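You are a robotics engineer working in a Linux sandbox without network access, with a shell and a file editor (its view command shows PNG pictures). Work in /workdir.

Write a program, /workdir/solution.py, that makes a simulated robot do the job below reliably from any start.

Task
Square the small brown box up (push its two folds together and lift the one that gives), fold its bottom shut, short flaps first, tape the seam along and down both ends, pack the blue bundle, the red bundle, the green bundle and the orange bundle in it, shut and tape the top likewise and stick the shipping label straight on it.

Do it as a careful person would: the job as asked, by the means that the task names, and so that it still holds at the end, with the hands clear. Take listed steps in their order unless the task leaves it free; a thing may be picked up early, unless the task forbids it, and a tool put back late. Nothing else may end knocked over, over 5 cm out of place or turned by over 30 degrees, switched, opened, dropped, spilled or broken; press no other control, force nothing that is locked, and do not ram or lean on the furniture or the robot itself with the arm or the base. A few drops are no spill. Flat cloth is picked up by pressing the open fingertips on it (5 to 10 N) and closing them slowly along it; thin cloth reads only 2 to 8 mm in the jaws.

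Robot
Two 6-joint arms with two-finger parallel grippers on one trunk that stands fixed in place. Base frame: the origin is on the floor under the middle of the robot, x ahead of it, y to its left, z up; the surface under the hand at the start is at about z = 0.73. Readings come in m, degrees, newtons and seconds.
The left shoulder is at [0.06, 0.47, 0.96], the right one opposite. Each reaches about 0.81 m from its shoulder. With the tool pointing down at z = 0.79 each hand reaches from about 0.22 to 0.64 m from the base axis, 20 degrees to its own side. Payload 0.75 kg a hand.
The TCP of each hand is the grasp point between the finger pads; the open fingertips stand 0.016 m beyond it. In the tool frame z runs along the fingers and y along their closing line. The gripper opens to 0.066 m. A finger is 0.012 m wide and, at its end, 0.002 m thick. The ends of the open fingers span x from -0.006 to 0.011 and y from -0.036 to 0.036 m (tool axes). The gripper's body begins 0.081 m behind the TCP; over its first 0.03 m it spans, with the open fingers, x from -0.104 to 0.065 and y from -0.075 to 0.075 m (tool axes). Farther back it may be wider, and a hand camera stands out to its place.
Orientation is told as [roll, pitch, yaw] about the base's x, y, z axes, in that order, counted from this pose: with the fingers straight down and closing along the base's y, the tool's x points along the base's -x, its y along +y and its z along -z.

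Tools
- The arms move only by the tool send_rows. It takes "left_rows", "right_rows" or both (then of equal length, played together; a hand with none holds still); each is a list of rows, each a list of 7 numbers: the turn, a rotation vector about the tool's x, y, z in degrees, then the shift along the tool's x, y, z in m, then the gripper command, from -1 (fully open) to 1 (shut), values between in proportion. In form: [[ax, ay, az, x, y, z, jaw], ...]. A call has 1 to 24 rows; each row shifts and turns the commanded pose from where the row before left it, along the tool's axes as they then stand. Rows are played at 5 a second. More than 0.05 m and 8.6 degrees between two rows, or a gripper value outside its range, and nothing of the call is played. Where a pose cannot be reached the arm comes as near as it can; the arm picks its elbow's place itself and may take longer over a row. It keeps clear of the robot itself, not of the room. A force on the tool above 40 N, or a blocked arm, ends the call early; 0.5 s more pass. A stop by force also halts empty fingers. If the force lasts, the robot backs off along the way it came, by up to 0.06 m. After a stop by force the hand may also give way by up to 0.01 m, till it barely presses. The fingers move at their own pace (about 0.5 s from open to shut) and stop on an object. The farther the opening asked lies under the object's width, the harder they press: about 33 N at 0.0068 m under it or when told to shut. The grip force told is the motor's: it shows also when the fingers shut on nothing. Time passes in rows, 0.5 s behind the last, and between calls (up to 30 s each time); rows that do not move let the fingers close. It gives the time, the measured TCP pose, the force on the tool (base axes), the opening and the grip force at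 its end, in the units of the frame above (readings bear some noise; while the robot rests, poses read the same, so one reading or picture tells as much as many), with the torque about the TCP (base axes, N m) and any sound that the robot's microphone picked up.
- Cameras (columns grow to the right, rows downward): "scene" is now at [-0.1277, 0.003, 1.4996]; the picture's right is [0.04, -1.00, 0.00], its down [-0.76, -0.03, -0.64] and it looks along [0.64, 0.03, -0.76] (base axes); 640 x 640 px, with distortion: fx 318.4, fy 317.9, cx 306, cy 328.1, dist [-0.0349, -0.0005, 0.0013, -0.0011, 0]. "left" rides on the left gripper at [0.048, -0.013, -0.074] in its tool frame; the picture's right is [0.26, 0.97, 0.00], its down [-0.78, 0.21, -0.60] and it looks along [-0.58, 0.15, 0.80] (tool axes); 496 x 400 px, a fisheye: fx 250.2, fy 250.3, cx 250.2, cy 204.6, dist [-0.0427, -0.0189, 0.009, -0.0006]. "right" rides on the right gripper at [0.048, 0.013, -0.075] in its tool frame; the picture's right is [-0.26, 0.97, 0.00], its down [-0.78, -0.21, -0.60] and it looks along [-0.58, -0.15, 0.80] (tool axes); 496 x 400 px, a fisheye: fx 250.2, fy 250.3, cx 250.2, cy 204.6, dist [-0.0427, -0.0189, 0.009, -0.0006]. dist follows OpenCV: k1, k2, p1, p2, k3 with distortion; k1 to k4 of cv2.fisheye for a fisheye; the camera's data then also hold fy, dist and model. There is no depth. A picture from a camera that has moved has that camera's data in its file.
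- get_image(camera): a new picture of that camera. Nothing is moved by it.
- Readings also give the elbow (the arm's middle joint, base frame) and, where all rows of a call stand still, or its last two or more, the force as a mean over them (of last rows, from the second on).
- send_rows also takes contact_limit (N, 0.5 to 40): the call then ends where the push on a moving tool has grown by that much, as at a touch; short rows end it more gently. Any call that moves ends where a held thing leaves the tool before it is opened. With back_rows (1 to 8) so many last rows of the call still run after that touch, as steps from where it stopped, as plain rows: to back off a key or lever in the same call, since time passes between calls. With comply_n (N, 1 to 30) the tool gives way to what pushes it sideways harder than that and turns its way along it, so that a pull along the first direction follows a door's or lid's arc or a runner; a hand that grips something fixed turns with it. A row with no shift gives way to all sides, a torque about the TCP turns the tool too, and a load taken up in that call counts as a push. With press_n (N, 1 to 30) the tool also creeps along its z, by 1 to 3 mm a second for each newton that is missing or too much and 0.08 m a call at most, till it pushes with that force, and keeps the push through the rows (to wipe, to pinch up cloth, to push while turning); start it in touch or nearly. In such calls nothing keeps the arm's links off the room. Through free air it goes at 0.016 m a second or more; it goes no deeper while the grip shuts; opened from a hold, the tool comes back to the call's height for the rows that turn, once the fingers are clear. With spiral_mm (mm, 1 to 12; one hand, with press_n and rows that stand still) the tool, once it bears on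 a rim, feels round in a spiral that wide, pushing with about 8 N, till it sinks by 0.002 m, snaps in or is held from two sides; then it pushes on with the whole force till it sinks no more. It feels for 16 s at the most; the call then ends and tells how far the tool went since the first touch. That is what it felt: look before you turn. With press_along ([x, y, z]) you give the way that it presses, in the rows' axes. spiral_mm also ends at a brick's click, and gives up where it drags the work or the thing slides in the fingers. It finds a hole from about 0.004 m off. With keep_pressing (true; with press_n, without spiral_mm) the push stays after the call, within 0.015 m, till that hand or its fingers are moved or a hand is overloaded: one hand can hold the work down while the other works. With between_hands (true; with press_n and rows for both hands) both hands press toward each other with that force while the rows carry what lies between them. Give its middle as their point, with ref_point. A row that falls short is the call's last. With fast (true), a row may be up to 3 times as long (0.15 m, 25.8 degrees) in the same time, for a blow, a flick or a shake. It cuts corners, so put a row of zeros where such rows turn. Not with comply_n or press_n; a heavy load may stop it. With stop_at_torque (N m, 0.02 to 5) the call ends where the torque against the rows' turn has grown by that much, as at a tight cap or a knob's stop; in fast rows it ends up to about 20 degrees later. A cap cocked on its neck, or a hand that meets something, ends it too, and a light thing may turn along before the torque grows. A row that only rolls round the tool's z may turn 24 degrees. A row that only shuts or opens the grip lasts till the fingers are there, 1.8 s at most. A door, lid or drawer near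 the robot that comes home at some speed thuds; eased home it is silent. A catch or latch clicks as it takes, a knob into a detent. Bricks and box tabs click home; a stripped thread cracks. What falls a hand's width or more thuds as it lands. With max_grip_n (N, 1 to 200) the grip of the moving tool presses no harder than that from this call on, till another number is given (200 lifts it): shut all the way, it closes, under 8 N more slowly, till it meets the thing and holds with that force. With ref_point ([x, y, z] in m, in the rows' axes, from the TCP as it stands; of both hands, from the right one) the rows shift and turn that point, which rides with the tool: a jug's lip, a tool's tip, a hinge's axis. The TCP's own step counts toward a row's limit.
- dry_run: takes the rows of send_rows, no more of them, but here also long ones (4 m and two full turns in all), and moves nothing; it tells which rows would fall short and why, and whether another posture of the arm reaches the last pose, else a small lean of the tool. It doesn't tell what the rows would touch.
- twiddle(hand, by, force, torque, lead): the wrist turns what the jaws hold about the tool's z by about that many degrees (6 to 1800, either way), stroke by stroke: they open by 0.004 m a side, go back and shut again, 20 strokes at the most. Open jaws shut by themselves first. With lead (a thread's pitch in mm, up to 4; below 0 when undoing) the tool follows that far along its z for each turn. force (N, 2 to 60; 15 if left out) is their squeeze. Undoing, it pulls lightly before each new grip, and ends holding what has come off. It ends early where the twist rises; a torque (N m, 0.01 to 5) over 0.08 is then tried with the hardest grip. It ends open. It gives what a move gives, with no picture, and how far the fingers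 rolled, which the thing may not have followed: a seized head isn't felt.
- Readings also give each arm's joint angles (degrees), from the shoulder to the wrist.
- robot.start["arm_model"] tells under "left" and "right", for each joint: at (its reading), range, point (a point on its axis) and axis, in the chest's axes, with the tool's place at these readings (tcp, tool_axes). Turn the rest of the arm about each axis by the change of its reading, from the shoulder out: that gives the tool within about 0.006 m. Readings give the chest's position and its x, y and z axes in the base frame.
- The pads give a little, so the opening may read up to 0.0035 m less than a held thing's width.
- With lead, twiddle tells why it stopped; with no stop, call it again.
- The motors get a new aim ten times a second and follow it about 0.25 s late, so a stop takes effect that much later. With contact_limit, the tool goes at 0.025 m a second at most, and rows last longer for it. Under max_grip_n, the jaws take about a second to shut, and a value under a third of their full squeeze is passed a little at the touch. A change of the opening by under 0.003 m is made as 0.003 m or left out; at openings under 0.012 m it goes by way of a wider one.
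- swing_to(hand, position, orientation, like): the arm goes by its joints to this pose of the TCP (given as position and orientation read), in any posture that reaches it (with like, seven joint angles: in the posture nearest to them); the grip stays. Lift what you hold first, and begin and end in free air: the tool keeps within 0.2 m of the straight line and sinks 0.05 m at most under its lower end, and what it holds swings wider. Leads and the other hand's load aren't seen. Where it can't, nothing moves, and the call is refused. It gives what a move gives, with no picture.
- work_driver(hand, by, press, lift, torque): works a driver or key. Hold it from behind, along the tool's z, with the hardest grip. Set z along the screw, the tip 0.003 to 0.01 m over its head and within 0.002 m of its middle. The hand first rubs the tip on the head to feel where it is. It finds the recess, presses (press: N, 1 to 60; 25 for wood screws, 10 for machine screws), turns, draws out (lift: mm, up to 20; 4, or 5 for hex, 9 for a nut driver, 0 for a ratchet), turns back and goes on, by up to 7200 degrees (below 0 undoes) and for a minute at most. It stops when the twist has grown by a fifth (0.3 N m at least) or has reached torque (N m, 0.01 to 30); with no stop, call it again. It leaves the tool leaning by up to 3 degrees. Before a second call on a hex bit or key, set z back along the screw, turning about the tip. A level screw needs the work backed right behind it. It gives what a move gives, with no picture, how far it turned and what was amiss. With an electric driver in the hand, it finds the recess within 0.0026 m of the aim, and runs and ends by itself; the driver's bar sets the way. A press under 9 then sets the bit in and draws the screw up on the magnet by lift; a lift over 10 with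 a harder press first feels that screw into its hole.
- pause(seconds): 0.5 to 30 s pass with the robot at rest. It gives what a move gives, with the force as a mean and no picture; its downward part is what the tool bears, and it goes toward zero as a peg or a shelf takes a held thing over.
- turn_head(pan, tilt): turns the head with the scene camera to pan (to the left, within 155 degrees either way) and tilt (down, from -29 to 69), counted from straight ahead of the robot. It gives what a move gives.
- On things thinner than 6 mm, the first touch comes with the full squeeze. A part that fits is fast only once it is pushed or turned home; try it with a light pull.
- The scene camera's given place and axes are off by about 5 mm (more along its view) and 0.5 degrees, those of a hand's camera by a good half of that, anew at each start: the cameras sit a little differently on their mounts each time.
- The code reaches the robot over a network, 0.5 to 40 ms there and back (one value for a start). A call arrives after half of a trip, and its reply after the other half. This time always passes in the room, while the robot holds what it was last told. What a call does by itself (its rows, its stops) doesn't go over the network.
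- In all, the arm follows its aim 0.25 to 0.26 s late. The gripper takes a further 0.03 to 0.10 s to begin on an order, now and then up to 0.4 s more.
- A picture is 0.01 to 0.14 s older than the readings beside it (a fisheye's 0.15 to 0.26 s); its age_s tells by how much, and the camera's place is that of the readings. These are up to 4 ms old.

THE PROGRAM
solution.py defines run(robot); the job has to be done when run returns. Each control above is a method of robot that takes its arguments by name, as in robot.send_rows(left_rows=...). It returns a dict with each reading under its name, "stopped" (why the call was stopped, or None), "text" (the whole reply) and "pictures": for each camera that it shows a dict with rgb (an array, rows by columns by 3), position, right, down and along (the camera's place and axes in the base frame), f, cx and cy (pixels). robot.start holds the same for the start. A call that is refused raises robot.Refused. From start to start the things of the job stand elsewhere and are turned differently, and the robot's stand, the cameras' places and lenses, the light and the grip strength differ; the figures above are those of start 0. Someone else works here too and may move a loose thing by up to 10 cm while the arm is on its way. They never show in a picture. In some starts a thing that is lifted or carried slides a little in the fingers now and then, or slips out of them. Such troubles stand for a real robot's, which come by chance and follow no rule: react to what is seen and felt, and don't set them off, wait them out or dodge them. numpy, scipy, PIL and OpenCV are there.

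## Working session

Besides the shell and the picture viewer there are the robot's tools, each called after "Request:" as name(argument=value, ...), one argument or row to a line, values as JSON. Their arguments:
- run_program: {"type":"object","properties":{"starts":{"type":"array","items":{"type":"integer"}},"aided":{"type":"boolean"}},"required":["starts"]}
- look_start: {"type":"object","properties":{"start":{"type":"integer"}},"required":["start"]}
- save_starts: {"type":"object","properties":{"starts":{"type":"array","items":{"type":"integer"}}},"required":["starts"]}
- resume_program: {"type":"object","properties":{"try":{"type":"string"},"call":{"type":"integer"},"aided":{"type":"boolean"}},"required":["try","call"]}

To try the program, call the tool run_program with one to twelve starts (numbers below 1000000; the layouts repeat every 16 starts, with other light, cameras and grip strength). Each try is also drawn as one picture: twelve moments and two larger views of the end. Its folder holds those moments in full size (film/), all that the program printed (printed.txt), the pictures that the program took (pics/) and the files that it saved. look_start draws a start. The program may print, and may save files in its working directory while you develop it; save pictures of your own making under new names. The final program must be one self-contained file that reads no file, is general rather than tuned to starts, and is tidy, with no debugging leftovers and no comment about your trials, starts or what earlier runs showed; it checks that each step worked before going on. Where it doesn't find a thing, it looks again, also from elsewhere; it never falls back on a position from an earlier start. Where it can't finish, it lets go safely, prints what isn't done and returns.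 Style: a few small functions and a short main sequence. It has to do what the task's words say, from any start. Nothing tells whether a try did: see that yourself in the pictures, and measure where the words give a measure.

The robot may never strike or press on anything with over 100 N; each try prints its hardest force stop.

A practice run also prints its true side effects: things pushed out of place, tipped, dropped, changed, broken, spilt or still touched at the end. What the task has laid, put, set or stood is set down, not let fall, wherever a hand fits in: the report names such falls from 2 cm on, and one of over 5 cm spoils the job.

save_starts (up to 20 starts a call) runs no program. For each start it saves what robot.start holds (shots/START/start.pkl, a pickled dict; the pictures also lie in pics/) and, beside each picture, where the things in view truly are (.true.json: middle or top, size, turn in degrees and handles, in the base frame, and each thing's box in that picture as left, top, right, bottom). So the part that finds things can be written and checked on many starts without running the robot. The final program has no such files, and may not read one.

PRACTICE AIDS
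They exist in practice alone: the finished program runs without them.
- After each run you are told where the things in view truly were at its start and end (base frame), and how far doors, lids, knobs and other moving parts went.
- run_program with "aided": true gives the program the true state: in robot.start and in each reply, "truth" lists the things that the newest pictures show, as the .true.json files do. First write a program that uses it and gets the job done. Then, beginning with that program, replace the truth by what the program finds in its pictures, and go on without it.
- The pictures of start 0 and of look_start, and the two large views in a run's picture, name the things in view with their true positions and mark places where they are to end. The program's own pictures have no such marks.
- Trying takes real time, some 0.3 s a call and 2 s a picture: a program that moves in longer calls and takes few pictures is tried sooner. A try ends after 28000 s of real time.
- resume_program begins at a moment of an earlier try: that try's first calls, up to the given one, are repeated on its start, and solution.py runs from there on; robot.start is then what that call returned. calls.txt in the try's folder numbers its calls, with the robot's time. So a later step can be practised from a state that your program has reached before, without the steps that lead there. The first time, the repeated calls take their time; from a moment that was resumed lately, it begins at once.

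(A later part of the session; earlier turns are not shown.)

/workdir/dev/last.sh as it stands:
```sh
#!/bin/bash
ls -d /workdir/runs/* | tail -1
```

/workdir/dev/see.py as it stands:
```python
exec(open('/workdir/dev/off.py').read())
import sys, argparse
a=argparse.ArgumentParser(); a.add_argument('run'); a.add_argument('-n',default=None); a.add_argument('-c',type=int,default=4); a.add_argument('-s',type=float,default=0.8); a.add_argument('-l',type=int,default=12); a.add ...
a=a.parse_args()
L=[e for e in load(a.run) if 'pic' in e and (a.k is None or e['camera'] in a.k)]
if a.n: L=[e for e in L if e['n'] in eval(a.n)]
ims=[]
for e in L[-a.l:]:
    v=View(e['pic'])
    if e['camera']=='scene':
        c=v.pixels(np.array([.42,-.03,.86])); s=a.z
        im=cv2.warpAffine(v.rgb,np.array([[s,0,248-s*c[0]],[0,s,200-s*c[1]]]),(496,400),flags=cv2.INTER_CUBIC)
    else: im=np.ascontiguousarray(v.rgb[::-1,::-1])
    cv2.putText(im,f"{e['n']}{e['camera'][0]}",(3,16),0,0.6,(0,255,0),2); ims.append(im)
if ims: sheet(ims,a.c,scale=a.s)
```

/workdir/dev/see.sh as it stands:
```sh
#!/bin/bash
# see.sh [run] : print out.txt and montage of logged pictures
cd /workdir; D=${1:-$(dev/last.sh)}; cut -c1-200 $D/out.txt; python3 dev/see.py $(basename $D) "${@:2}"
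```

Request:
resume_program(
  try="054_start15",
  call=412,
  aided=true,
)

```text
start 15: the program ran to its end; ended at 456 s after 53 calls; force stops 0; side effects: none; picture: runs/056_start15/film.png
truly, at the start (base frame, m): small brown box middle [0.446, 0.022, 0.732], turned -90.0 degrees; blue bundle middle [0.291, 0.351, 0.78], turned -101.0 degrees; small brown box inside top [0.391, 0.022, 0.816], turned -90.0 degrees; red bundle middle [0.411, 0.281, 0.78], turned -86.0 degrees; green bundle middle [0.484, 0.33, 0.78], turned -79.0 degrees; orange bundle middle [0.586, 0.354, 0.78], turned 112.0 degrees; shipping label middle [0.521, -0.34, 0.805], turned -90.0 degrees; small brown box left bottom flap middle [0.347, 0.05, 0.739], turned to 0.0 degrees (shut 90.0, open 0.0); small brown box front bottom flap middle [0.343, 0.022, 0.732], turned to 0.0 degrees (shut 90.0, open 0.0); small brown box left wall middle [0.446, 0.05, 0.739], turned to 2.0 degrees (shut 90.0, open 0.0); small brown box back bottom flap middle [0.343, -0.142, 0.741], turned to 0.0 degrees (shut 90.0, open 0.0); small brown box back wall middle [0.446, -0.142, 0.741], turned to 178.0 degrees (shut 90.0, open 0.0); small brown box left top flap middle [0.545, 0.05, 0.739], turned to 0.0 degrees (shut 90.0, open 0.0); small brown box front top flap middle [0.549, 0.022, 0.732], turned to 0.0 degrees (shut 90.0, open 0.0); small brown box back top flap middle [0.549, -0.142, 0.741], turned to 0.0 degrees (shut 90.0, open 0.0); leaflet middle [0.735, -0.06, 0.863], turned -90.0 degrees
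truly, at the end (base frame, m): small brown box middle [0.434, 0.034, 0.792], turned -95.0 degrees; blue bundle middle [0.291, 0.351, 0.78], turned -101.0 degrees; red bundle middle [0.401, 0.338, 0.78], turned -85.0 degrees; green bundle middle [0.484, 0.33, 0.78], turned -79.0 degrees; orange bundle middle [0.586, 0.354, 0.78], turned 112.0 degrees; shipping label middle [0.521, -0.34, 0.805], turned -90.0 degrees; small brown box left top flap middle [0.358, 0.15, 0.891], turned to -0.6 degrees (shut 90.0, open 0.0); small brown box left wall middle [0.358, 0.149, 0.792], turned to 87.7 degrees (shut 90.0, open 0.0); small brown box front top flap middle [0.433, 0.035, 0.895], turned to 1.1 degrees (shut 90.0, open 0.0); small brown box right top flap middle [0.341, -0.073, 0.891], turned to 0.9 degrees (shut 90.0, open 0.0); small brown box left bottom flap middle [0.356, 0.108, 0.736], turned to 90.0 degrees (shut 90.0, open 0.0); label feeder middle [0.547, -0.34, 0.767], turned -90.0 degrees; red tape gun middle [0.465, -0.488, 0.759], turned 2.0 degrees; small brown box right wall middle [0.34, -0.074, 0.792], turned to 87.7 degrees (shut 90.0, open 0.0); small brown box back top flap middle [0.266, 0.041, 0.895], turned to 1.0 degrees (shut 90.0, open 0.0); small brown box front bottom flap middle [0.392, 0.038, 0.732], turned to 90.2 degrees (shut 90.0, open 0.0)
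truly, parts that move: small brown box left bottom flap turns from 90 (shut) to 0 (open) degrees: 0 at the start, 0 to 90.8 on the way, 90 at the end; small brown box front bottom flap turns from 90 (shut) to 0 (open) degrees: 0 at the start, 0 to 90.3 on the way, 90.2 at the end; small brown box left wall turns from 90 (shut) to 0 (open) degrees: 2 at the start, 2 to 87.7 on the way, 87.7 at the end; small brown box back bottom flap turns from 90 (shut) to 0 (open) degrees: 0 at the start, 0 to 90.2 on the way, 90.2 at the end; small brown box back wall turns from 90 (shut) to 0 (open) degrees: 178 at the start, 92.3 to 178 on the way, 92.3 at the end; small brown box left top flap turns from 90 (shut) to 0 (open) degrees: 0 at the start, -1.9 to 3.1 on the way, -0.6 at the end; small brown box front top flap turns from 90 (shut) to 0 (open) degrees: 0 at the start, 0 to 1.1 on the way, 1.1 at the end; small brown box back top flap turns from 90 (shut) to 0 (open) degrees: 0 at the start, 0 to 1.1 on the way, 1 at the end
```

```bash
cd /workdir; dev/see.sh "" -l 12 -s 0.6 -c 4
```

```text
[427]  box=[ 0.458 -0.03   0.826] az=86 Z=[-1.    0.07  0.  ] th=87.7 Bb90 Bt1 fb90 ft1 lb91 lt-2 rt1 | l[ 0 -6  6] r[ 0  2 -3]
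[429]  box=[0.448 0.004 0.844] az=89 Z=[-0.92  0.01  0.4 ] th=87.7 Bt1 fb90 ft1 lb90 lt-2 rb90 rt1 | l[-1 -6  6] r[-7  5 -1]
[431]  box=[0.405 0.007 0.849] az=88 Z=[-0.68  0.01  0.73] th=87.7 Bt1 ft1 lb90 lt-2 rb90 rt1 | l[ 1 -3  3] r[-9  8 -1]
[433]  box=[0.406 0.006 0.839] az=88 Z=[-0.68  0.01  0.74] th=87.7 Bt1 ft1 lb90 lt-2 rb90 rt2 | l[ 1 -3  4] r[-8  8 -1]
[445]  box=[0.419 0.005 0.842] az=85 Z=[-0.67  0.05  0.74] th=87.7 Bt1 ft1 lb90 lt2 rb90 rt-4 | l[-4 -4  2] r[-3  4 -1]
[447]  box=[0.376 0.005 0.829] az=85 Z=[-0.31  0.04  0.95] th=87.7 Bt1 ft1 lb90 lt2 rb90 rt-3 | l[-4 -6  5] r[-5  6  1]
[449]  box=[0.346 0.038 0.806] az=85 Z=[0.08 0.04 1.  ] th=87.7 Bb90 Bt1 fb90 ft1 lb90 lt2 rt-3 | l[-1 -5  2] r[-7  6  1]
[451]  box=[0.345 0.038 0.806] az=86 Z=[0.09 0.05 0.99] th=87.7 Bb90 Bt1 fb90 ft1 lb90 lt2 rt-3 | l[-1 -5  2] r[-6  6  1]
[453]  box=[0.35  0.037 0.8  ] az=86 Z=[0.07 0.01 1.  ] th=87.7 Bb90 Bt1 fb90 ft1 lb90 lt0 rt0 | l[ 1 -7 12] r[-3  4  3]
   NOTE 454 left hand out of reach, : row 1 (row 1: the arm can't take that pose from this posture; short by 0.0 m and 3.0 degrees)
[461]  box=[0.349 0.038 0.792] az=85 Z=[ 0. -0.  1.] th=87.7 Bt1 ft1 lb90 lt-1 rt1 | l[0 0 0] r[0 1 1]
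[{'name': 'blue bundle', 'centre': [0.291, 0.351, 0.78], 'size': [0.147, 0.037, 0.1], 'yaw': -101.0, 'tilt': 0, 'foot_top_z': [0.73, 0.83]}, {'name': 'red bundle', 'centre': [0.401, 0.338, 0.78], 'siz
```

View /tmp/m.png

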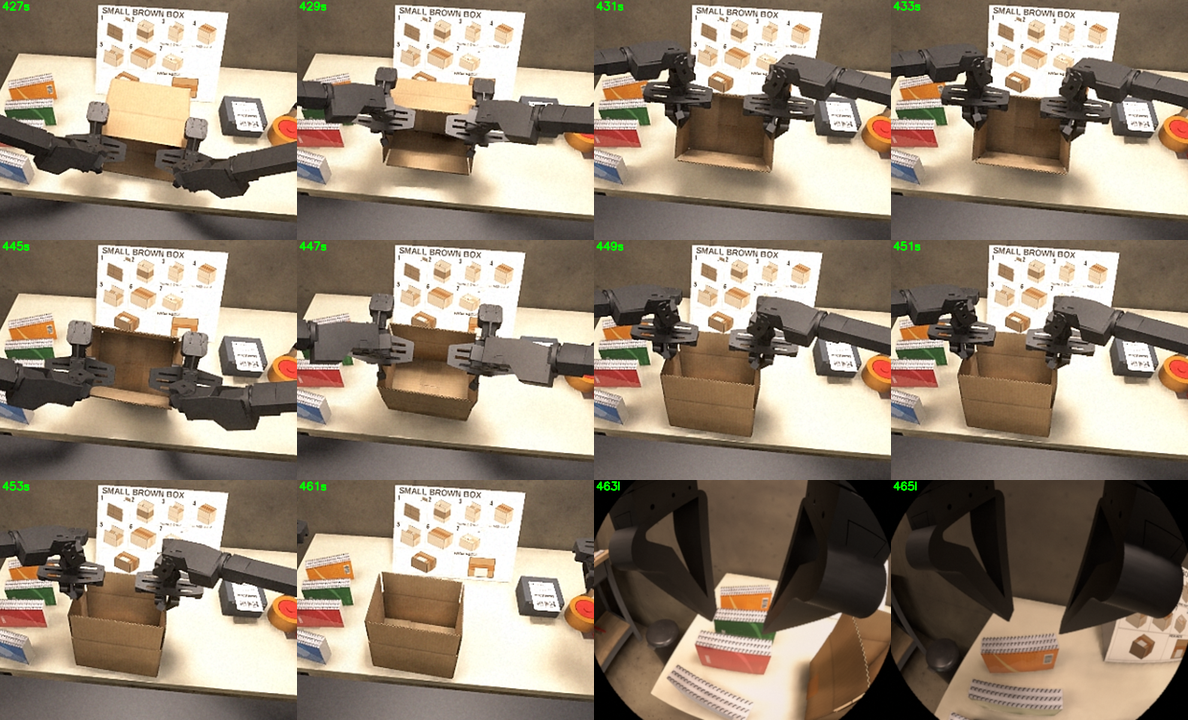

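```bash
cd /workdir; ls; ls dev
```

```text
__pycache__
dev
pics
runs
shots
solution.py
start0
base.py
box.py
build.sh
cam.py
crop.py
dev2.py
devtools.py
e10.py
e11.py
e12.py
e13.py
e14.py
e15.py
e16.py
e17.py
e18.py
e19.py
e2.py
e20.py
e21.py
e22.py
e23.py
e24.py
e25.py
e26.py
e27.py
e28.py
e29.py
e3.py
e30.py
e4.py
e5.py
e6.py
e7.py
e8.py
e9.py
explore1.py
fake.py
last.sh
layouts.py
mont.py
motion.py
off.py
see.py
see.sh
steps.py
t_kin.py
turn_ok.py
```

```bash
cd /workdir; cat dev/base.py; cat dev/motion.py
```

```text
import numpy as np
import cv2
from scipy.spatial.transform import Rotation as Rot

HANDS = ("left", "right")
DOWN = np.diag([-1.0, 1.0, -1.0])
X, Y, Z = np.eye(3)


def unit(v):
    v = np.asarray(v, float)
    return v / np.linalg.norm(v)


def rot(axis, deg):
    return Rot.from_rotvec(unit(axis) * np.radians(deg)).as_matrix()


def pose(p=(0, 0, 0), R=None):
    T = np.eye(4)
    T[:3, 3] = p
    if R is not None:
        T[:3, :3] = R
    return T


def inv(T):
    return pose(-T[:3, :3].T @ T[:3, 3], T[:3, :3].T)


def at(T, p):
    return np.asarray(p, float) @ T[:3, :3].T + T[:3, 3]


def shifted(T, d):
    return pose(T[:3, 3] + d, T[:3, :3])


def rpy(o):
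    return Rot.from_euler("xyz", o, degrees=True).as_matrix() @ DOWN


def angles(R):
    return Rot.from_matrix(R @ DOWN).as_euler("xyz", degrees=True)


def rotvec(R):
    return Rot.from_matrix(R).as_rotvec()


def aim(z, x=None, y=None):
    """Tool axes with the fingers along z and the x or y axis as near as can be to the one given."""
    z = unit(z)
    x = np.cross(y, z) if x is None else np.asarray(x, float) - z * np.dot(x, z)
    x = unit(x)
    return np.column_stack([x, np.cross(z, x), z])


def blend(A, B, s):
    turn = Rot.from_rotvec(s * rotvec(A[:3, :3].T @ B[:3, :3])).as_matrix()
    return pose(A[:3, 3] + s * (B[:3, 3] - A[:3, 3]), A[:3, :3] @ turn)


def gap(A, B):
    return np.linalg.norm(A[:3, 3] - B[:3, 3]), np.degrees(np.linalg.norm(rotvec(A[:3, :3].T @ B[:3, :3])))


UPPER, FORE, HAND_LENGTH, KINK = np.hypot(0.3, 0.06), 0.3, 0.2, np.degrees(np.arctan2(0.06, 0.3))
LIMITS = np.array([[-175, 175], [-104, 70], [20, 178], [-175, 175], [-105, 126], [-175, 175]], float)
SIDE = {"left": -1, "right": 1}


def shoulder(h):
    return np.array([0.06, -0.47 * SIDE[h], 0.96])


def links(h, q):
    """Points and axes of the six joints, and the tool's pose, at these joint angles."""
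    s = SIDE[h]
    R1 = rot(Z, s * q[0])
    R2 = R1 @ rot(Y, q[1])
    elbow = shoulder(h) + R2 @ [0.06, 0, 0.3]
    R3 = R2 @ rot(Y, q[2])
    wrist = elbow + FORE * R3[:, 2]
    R4 = R3 @ rot(Z, s * q[3])
    R5 = R4 @ rot(Y, q[4])
    R6 = R5 @ rot(Z, s * q[5])
    points = np.array([shoulder(h), shoulder(h), elbow, wrist, wrist, wrist])
    axes = np.array([s * Z, R1[:, 1], R1[:, 1], s * R3[:, 2], R4[:, 1], s * R5[:, 2]])
    return points, axes, pose(wrist + HAND_LENGTH * R6[:, 2], R6)


def postures(h, T):
    """Joint angles with the elbow up that put the tool at T: the two ways of the wrist."""
    s = SIDE[h]
    w = T[:3, 3] - HAND_LENGTH * T[:3, 2] - shoulder(h)
    d = np.linalg.norm(w)
    c = (d * d - UPPER ** 2 - FORE ** 2) / (2 * UPPER * FORE)
    if abs(c) >= 1:
        return []
    bend = np.arccos(c)
    lean = np.arctan2(np.hypot(w[0], w[1]), w[2]) - np.arctan2(FORE * np.sin(bend), UPPER + FORE * c)
    q1, q2, q3 = np.degrees(np.arctan2(w[1], w[0])), np.degrees(lean) - KINK, np.degrees(bend) + KINK
    M = (rot(Z, q1) @ rot(Y, q2 + q3)).T @ T[:3, :3]
    a, b, g = np.degrees([np.arctan2(M[1, 2], M[0, 2]), np.arccos(np.clip(M[2, 2], -1, 1)), np.arctan2(M[2, 1], -M[2, 0])])
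    return [np.array([s * q1, q2, q3, wrap(s * (a + k)), sign * b, wrap(s * (g + k))]) for k, sign in ((0, 1), (180, -1))]


def wrap(deg, period=360.0):
    return (deg + period / 2) % period - period / 2


MOST_LEAD = np.array([2.5, 1.0, 1.0, 1.5, 1.2, 1.0])
GIVE = np.array([0.73, 0.22, 0.25, 1.2, 0.6, 2.5])


class Failed(Exception):
    """A step that could not be done."""


def weight(h, q):
    """The moment of the arm's own weight about each joint, in units of its own."""
    points, axes, T = links(h, q)
    masses = ((0.9, points[2], 1), (1.0, points[3], 2), (1.2, points[3] + 0.1 * T[:3, 2], 5))
    return sum(m * np.einsum("ij,ij->i", np.cross(c - points, -Z), axes) * (np.arange(6) <= last) for m, c, last in masses)


def lag(h, q, way):
    """How far each joint comes to rest behind its command, after moving this way."""
    g = weight(h, q)
    return way * np.array([0.3, 0.08 + 0.55 * abs(g[1]), 0.46, 0.17, 0.14, 0.28]) - g * [0, 1.03, 0.85, 4.2, 3.5, 0]


def along(way, s):
    i = min(int(s), len(way) - 2)
    return blend(way[i], way[i + 1], s - i)


def branch(h, way, near=None):
    """The degrees left to the joints' limits along a way, and the posture to begin it in."""
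    path = [along(way, s) for s in np.linspace(0, len(way) - 1, 6 * len(way) - 5)] if len(way) > 1 else way
    found = [postures(h, T) for T in path]
    if not all(found):
        return -99.0, None
    ranked = []
    for first in found[0]:
        qs = [first]
        for options in found[1:]:
            qs.append(min((qs[-1] + wrap(q - qs[-1]) for q in options), key=lambda q: np.abs(q - qs[-1]).sum()))
        room = np.minimum(qs - LIMITS[:, 0], LIMITS[:, 1] - qs).min()
        ranked.append((min(room, 12) - (0 if near is None else np.abs(first - near).sum() / 500), room, first))
    return max(ranked, key=lambda b: b[0])[1:]


def corners(*spans):
    return np.array(np.meshgrid(*spans)).reshape(3, -1).T


HAND = np.vstack([corners((-0.003, 0.009), (-0.036, 0.036), 0.017), corners((-0.026, 0.028), (-0.059, 0.059), -0.045),
                  corners((-0.035, 0.02), (-0.075, 0.075), (-0.1, -0.068)), corners((-0.11, -0.06), (-0.022, 0.022), (-0.135, -0.09)),
                  corners(0.062, (-0.03, 0.03), (-0.09, -0.065)), corners((-0.04, 0.04), (-0.04, 0.04), -0.23)])
CLEAR, REACH = 0.965, 0.585
PARKED = np.array([27.0, -11, 104, 0, 87, 27])


class Arm:
    def __init__(self, name):
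        self.name = name
        self.jaw = self.told_jaw = -1.0
        self.way, self.offset = np.zeros((2, 6))
        self.held = np.zeros((0, 3))
        self.reset(None, None, None)

    def true(self, q):
        return links(self.name, q + self.offset)[2]

    def lowest(self, T):
        return at(T, np.vstack([HAND, self.held]))[:, 2].min()

    def aloft(self, T):
        """T, raised till the hand is above everything on the table, and drawn in if the arm is too short for that."""
        T = shifted(T, max(0, CLEAR - self.lowest(T)) * Z)
        out = at(T, -HAND_LENGTH * Z) - shoulder(self.name)
        spare = np.sqrt(max(REACH ** 2 - out[2] ** 2, 0)) / np.hypot(*out[:2]) - 1
        return shifted(T, min(spare, 0) * out * [1, 1, 0])

    def solve(self, T, near):
        found = postures(self.name, T)
        if not found:
            raise Failed(f"the {self.name} hand does not reach {np.round(T[:3, 3], 3)}")
        return min((q - self.offset for q in found), key=lambda q: np.abs(q - near).sum())

    def follow(self, path):
        qs = [self.q]
        for T in path:
            qs.append(self.solve(T, qs[-1]))
        return np.array(qs[1:])

    def commands(self, path):
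        """The poses to command for a path, with the joints' friction, sag and give under the load allowed for."""
        qs, told = self.follow(path), [self.told]
        for i, q in enumerate(qs, 1):
            points, axes, T = links(self.name, q)
            load, trim = (old + (new - old) * i / len(qs) for old, new in zip(self.lead, (self.load, self.trim)))
            give = GIVE * np.einsum("ij,ij->i", np.cross(T[:3, 3] - points, load), axes)
            self.way, self.q = np.clip(self.way + (q - self.q) / 0.2, -1, 1), q
            told.append(links(self.name, q + lag(self.name, q, self.way) + trim + give)[2])
        self.goal, self.told, self.lead = path[-1], told[-1], (self.load, self.trim)
        return told

    def reset(self, q, goal, told):
        self.q, self.goal, self.told = q, goal, told
        self.lead = self.load, self.trim = np.zeros(3), np.zeros(6)


def row(A, B, jaw):
    step = inv(A) @ B
    return [*map(float, np.degrees(rotvec(step[:3, :3]))), *map(float, step[:3, 3]), float(jaw)]


class Rig:
    """The robot with what its hands were last told."""

    def __init__(self, robot):
        self.robot = robot
        self.read = dict(robot.start)
        self.arm = {h: Arm(h) for h in HANDS}

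    def call(self, name, **args):
        reply = getattr(self.robot, name)(**args)
        if name != "dry_run":
            self.read.update(reply)
        return reply

    def reading(self, h):
        return pose(self.read[h + "_position"], rpy(self.read[h + "_orientation"]))

    def joints(self, h):
        coarse = np.delete(self.read[h + "_joint angles"], 2)
        fine = [q for q in postures(h, self.reading(h)) if np.abs(q - coarse).max() < 0.5]
        return fine[0] if fine else coarse

    def pose(self, h):
        return self.arm[h].true(self.joints(h))

    def goal(self, h):
        return self.arm[h].goal

    def force(self, h):
        return np.array(self.read[h + "_contact_force"])

    def opening(self, h):
        return self.read[h + "_opening"]

    def picture(self, camera):
        return self.call("get_image", camera=camera)["pictures"][camera]

    def swing(self, h, T, near=None):
        """Goes to T by the joints, through free air; this also makes the commanded pose known."""
        arm = self.arm[h]
        q = arm.solve(T, self.joints(h) if near is None else near)
        arm.way = np.clip((q - self.joints(h)) / 2, -1, 1)
        arm.reset(q, T, links(h, q + lag(h, q, arm.way))[2])
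        return self.call("swing_to", hand=h, position=arm.told[:3, 3].tolist(), orientation=angles(arm.told[:3, :3]).tolist(),
                         like=np.insert(q, 2, 0).tolist())["stopped"]

    def travel(self, h, q):
        """Raises the hand and swings it to a posture, turning the wrist off to the side where it would dip."""
        arm = self.arm[h]
        if arm.goal is not None and arm.lowest(arm.goal) < CLEAR - 0.005:
            self.relax(h)
            self.move(**{h: arm.aloft(arm.goal)})
        now = self.joints(h)
        old, new = (np.r_[PARKED[:3], p[3:]] for p in (now, q))
        for route in ([now, q], [now, new, q], [now, old, q], [now, old, new, q]):
            if min(arm.lowest(arm.true(p)) for a, b in zip(route, route[1:]) for p in np.linspace(a, b, 15)) > CLEAR - 0.02:
                break
        for p in route[1:]:
            if self.swing(h, arm.true(p), p):
                raise Failed(f"the {h} arm met something")

    def enter(self, h, way):
        """Comes down on the first pose of a way, in the posture that can follow all of it."""
        above = self.arm[h].aloft(way[0])
        room, q = branch(h, [above] + way, self.joints(h))
        if room < 0:
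            raise Failed(f"the {h} arm cannot follow its way")
        self.travel(h, q - self.arm[h].offset)
        if gap(above, way[0])[0] > 0.001:
            self.move(**{h: way[0]})

    def play(self, paths, **options):
        """Sends rows that take the hands through the poses of their paths; tells why it stopped, if it did."""
        told = {h: self.arm[h].commands(path) for h, path in paths.items()}
        sizes = np.max([[np.max(np.divide(gap(A, B), [0.048, 8.3])) for A, B in zip(t, t[1:])] for t in told.values()], axis=0)
        marks = np.concatenate([[0]] + [i + np.linspace(0, 1, int(size) + 2)[1:] for i, size in enumerate(sizes)])
        jaws = {h: np.linspace(self.arm[h].told_jaw, self.arm[h].jaw, len(marks)) for h in paths}
        for first in range(0, len(marks) - 1, 24):
            line = {h: [along(t, s) for s in marks[first:first + 25]] for h, t in told.items()}
            rows = {h + "_rows": list(map(row, poses, poses[1:], jaws[h][first + 1:])) for h, poses in line.items()}
            reply = self.call("send_rows", **rows, **options)
            stopped = reply["stopped"] or ("out of reach" if "out of reach" in reply["text"] else None)
            for h in paths:
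                self.arm[h].told_jaw = self.arm[h].jaw
                if stopped:
                    self.halted(h, line[h] if "row's line" in stopped else None)
            if stopped:
                return stopped
        return None

    def halted(self, h, line):
        arm, q = self.arm[h], self.joints(h)
        now = links(h, q + lag(h, q, 0))[2]
        if line:
            marks = [blend(A, B, s) for A, B in zip(line, line[1:]) for s in np.linspace(0, 1, 40)]
            now = min(marks, key=lambda T: np.dot(gap(T, now), [1, 0.001]))
        arm.reset(q, self.pose(h), now)

    def move(self, speed=0.18, spin=35.0, options=None, **ways):
        """Takes the hands through their waypoints together."""
        ways = {h: [self.goal(h)] + (list(w) if isinstance(w, list) else [w]) for h, w in ways.items()}
        legs = max(len(w) for w in ways.values()) - 1
        ways = {h: w + [w[-1]] * (legs + 1 - len(w)) for h, w in ways.items()}
        marks = np.linspace(0, legs, legs * max(1, 24 // legs) + 1)
        cost = np.full(len(marks) - 1, 1e-6)
        for h, w in ways.items():
            path = [along(w, s) for s in marks]
            turns = np.abs(np.diff(self.arm[h].follow(path), axis=0)).max(axis=1)
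            cost = np.max([cost, turns / 60, *(np.array([gap(A, B) for A, B in zip(path, path[1:])]) / [speed, spin]).T], axis=0)
        clock = np.concatenate([[0], np.cumsum(cost)])
        where = np.interp(np.linspace(0, clock[-1], int(np.ceil(clock[-1] * 5)) + 1)[1:], clock, marks)
        return self.play({h: [along(w, s) for s in where] for h, w in ways.items()}, **(options or {}))

    def settle(self, *hands, within=0.0015, tries=3):
        """Trims the joints till the hands, in free air, rest at their goals."""
        for _ in range(tries):
            off = [h for h in hands if np.dot(gap(self.pose(h), self.goal(h)), [1, 0.001]) > within]
            if not off:
                return
            for h in off:
                arm = self.arm[h]
                miss = arm.q - self.joints(h)
                arm.way = np.where(np.abs(miss) > 0.12, np.clip(arm.way + np.sign(miss), -1, 1), arm.way)
                arm.trim = np.clip(arm.trim + 0.8 * miss, -3, 3)
            self.play({h: [self.goal(h)] for h in off})

    def insist(self, *hands, gain=0.8):
        """Makes up for the joints' give under a load, from the next move on."""
        for h in hands:
            arm = self.arm[h]
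            arm.trim = np.clip(arm.trim + gain * (arm.q - self.joints(h)), -MOST_LEAD, MOST_LEAD)

    def relax(self, *hands):
        for h in hands:
            self.arm[h].trim, self.arm[h].load = np.zeros(6), np.zeros(3)

    def grip(self, force=200, **jaws):
        for h, jaw in jaws.items():
            self.arm[h].jaw = self.arm[h].told_jaw = jaw
        rows = {h + "_rows": [[0.0] * 6 + [float(jaw)]] for h, jaw in jaws.items()}
        for _ in range(2):
            self.call("send_rows", max_grip_n=force, **rows)
```

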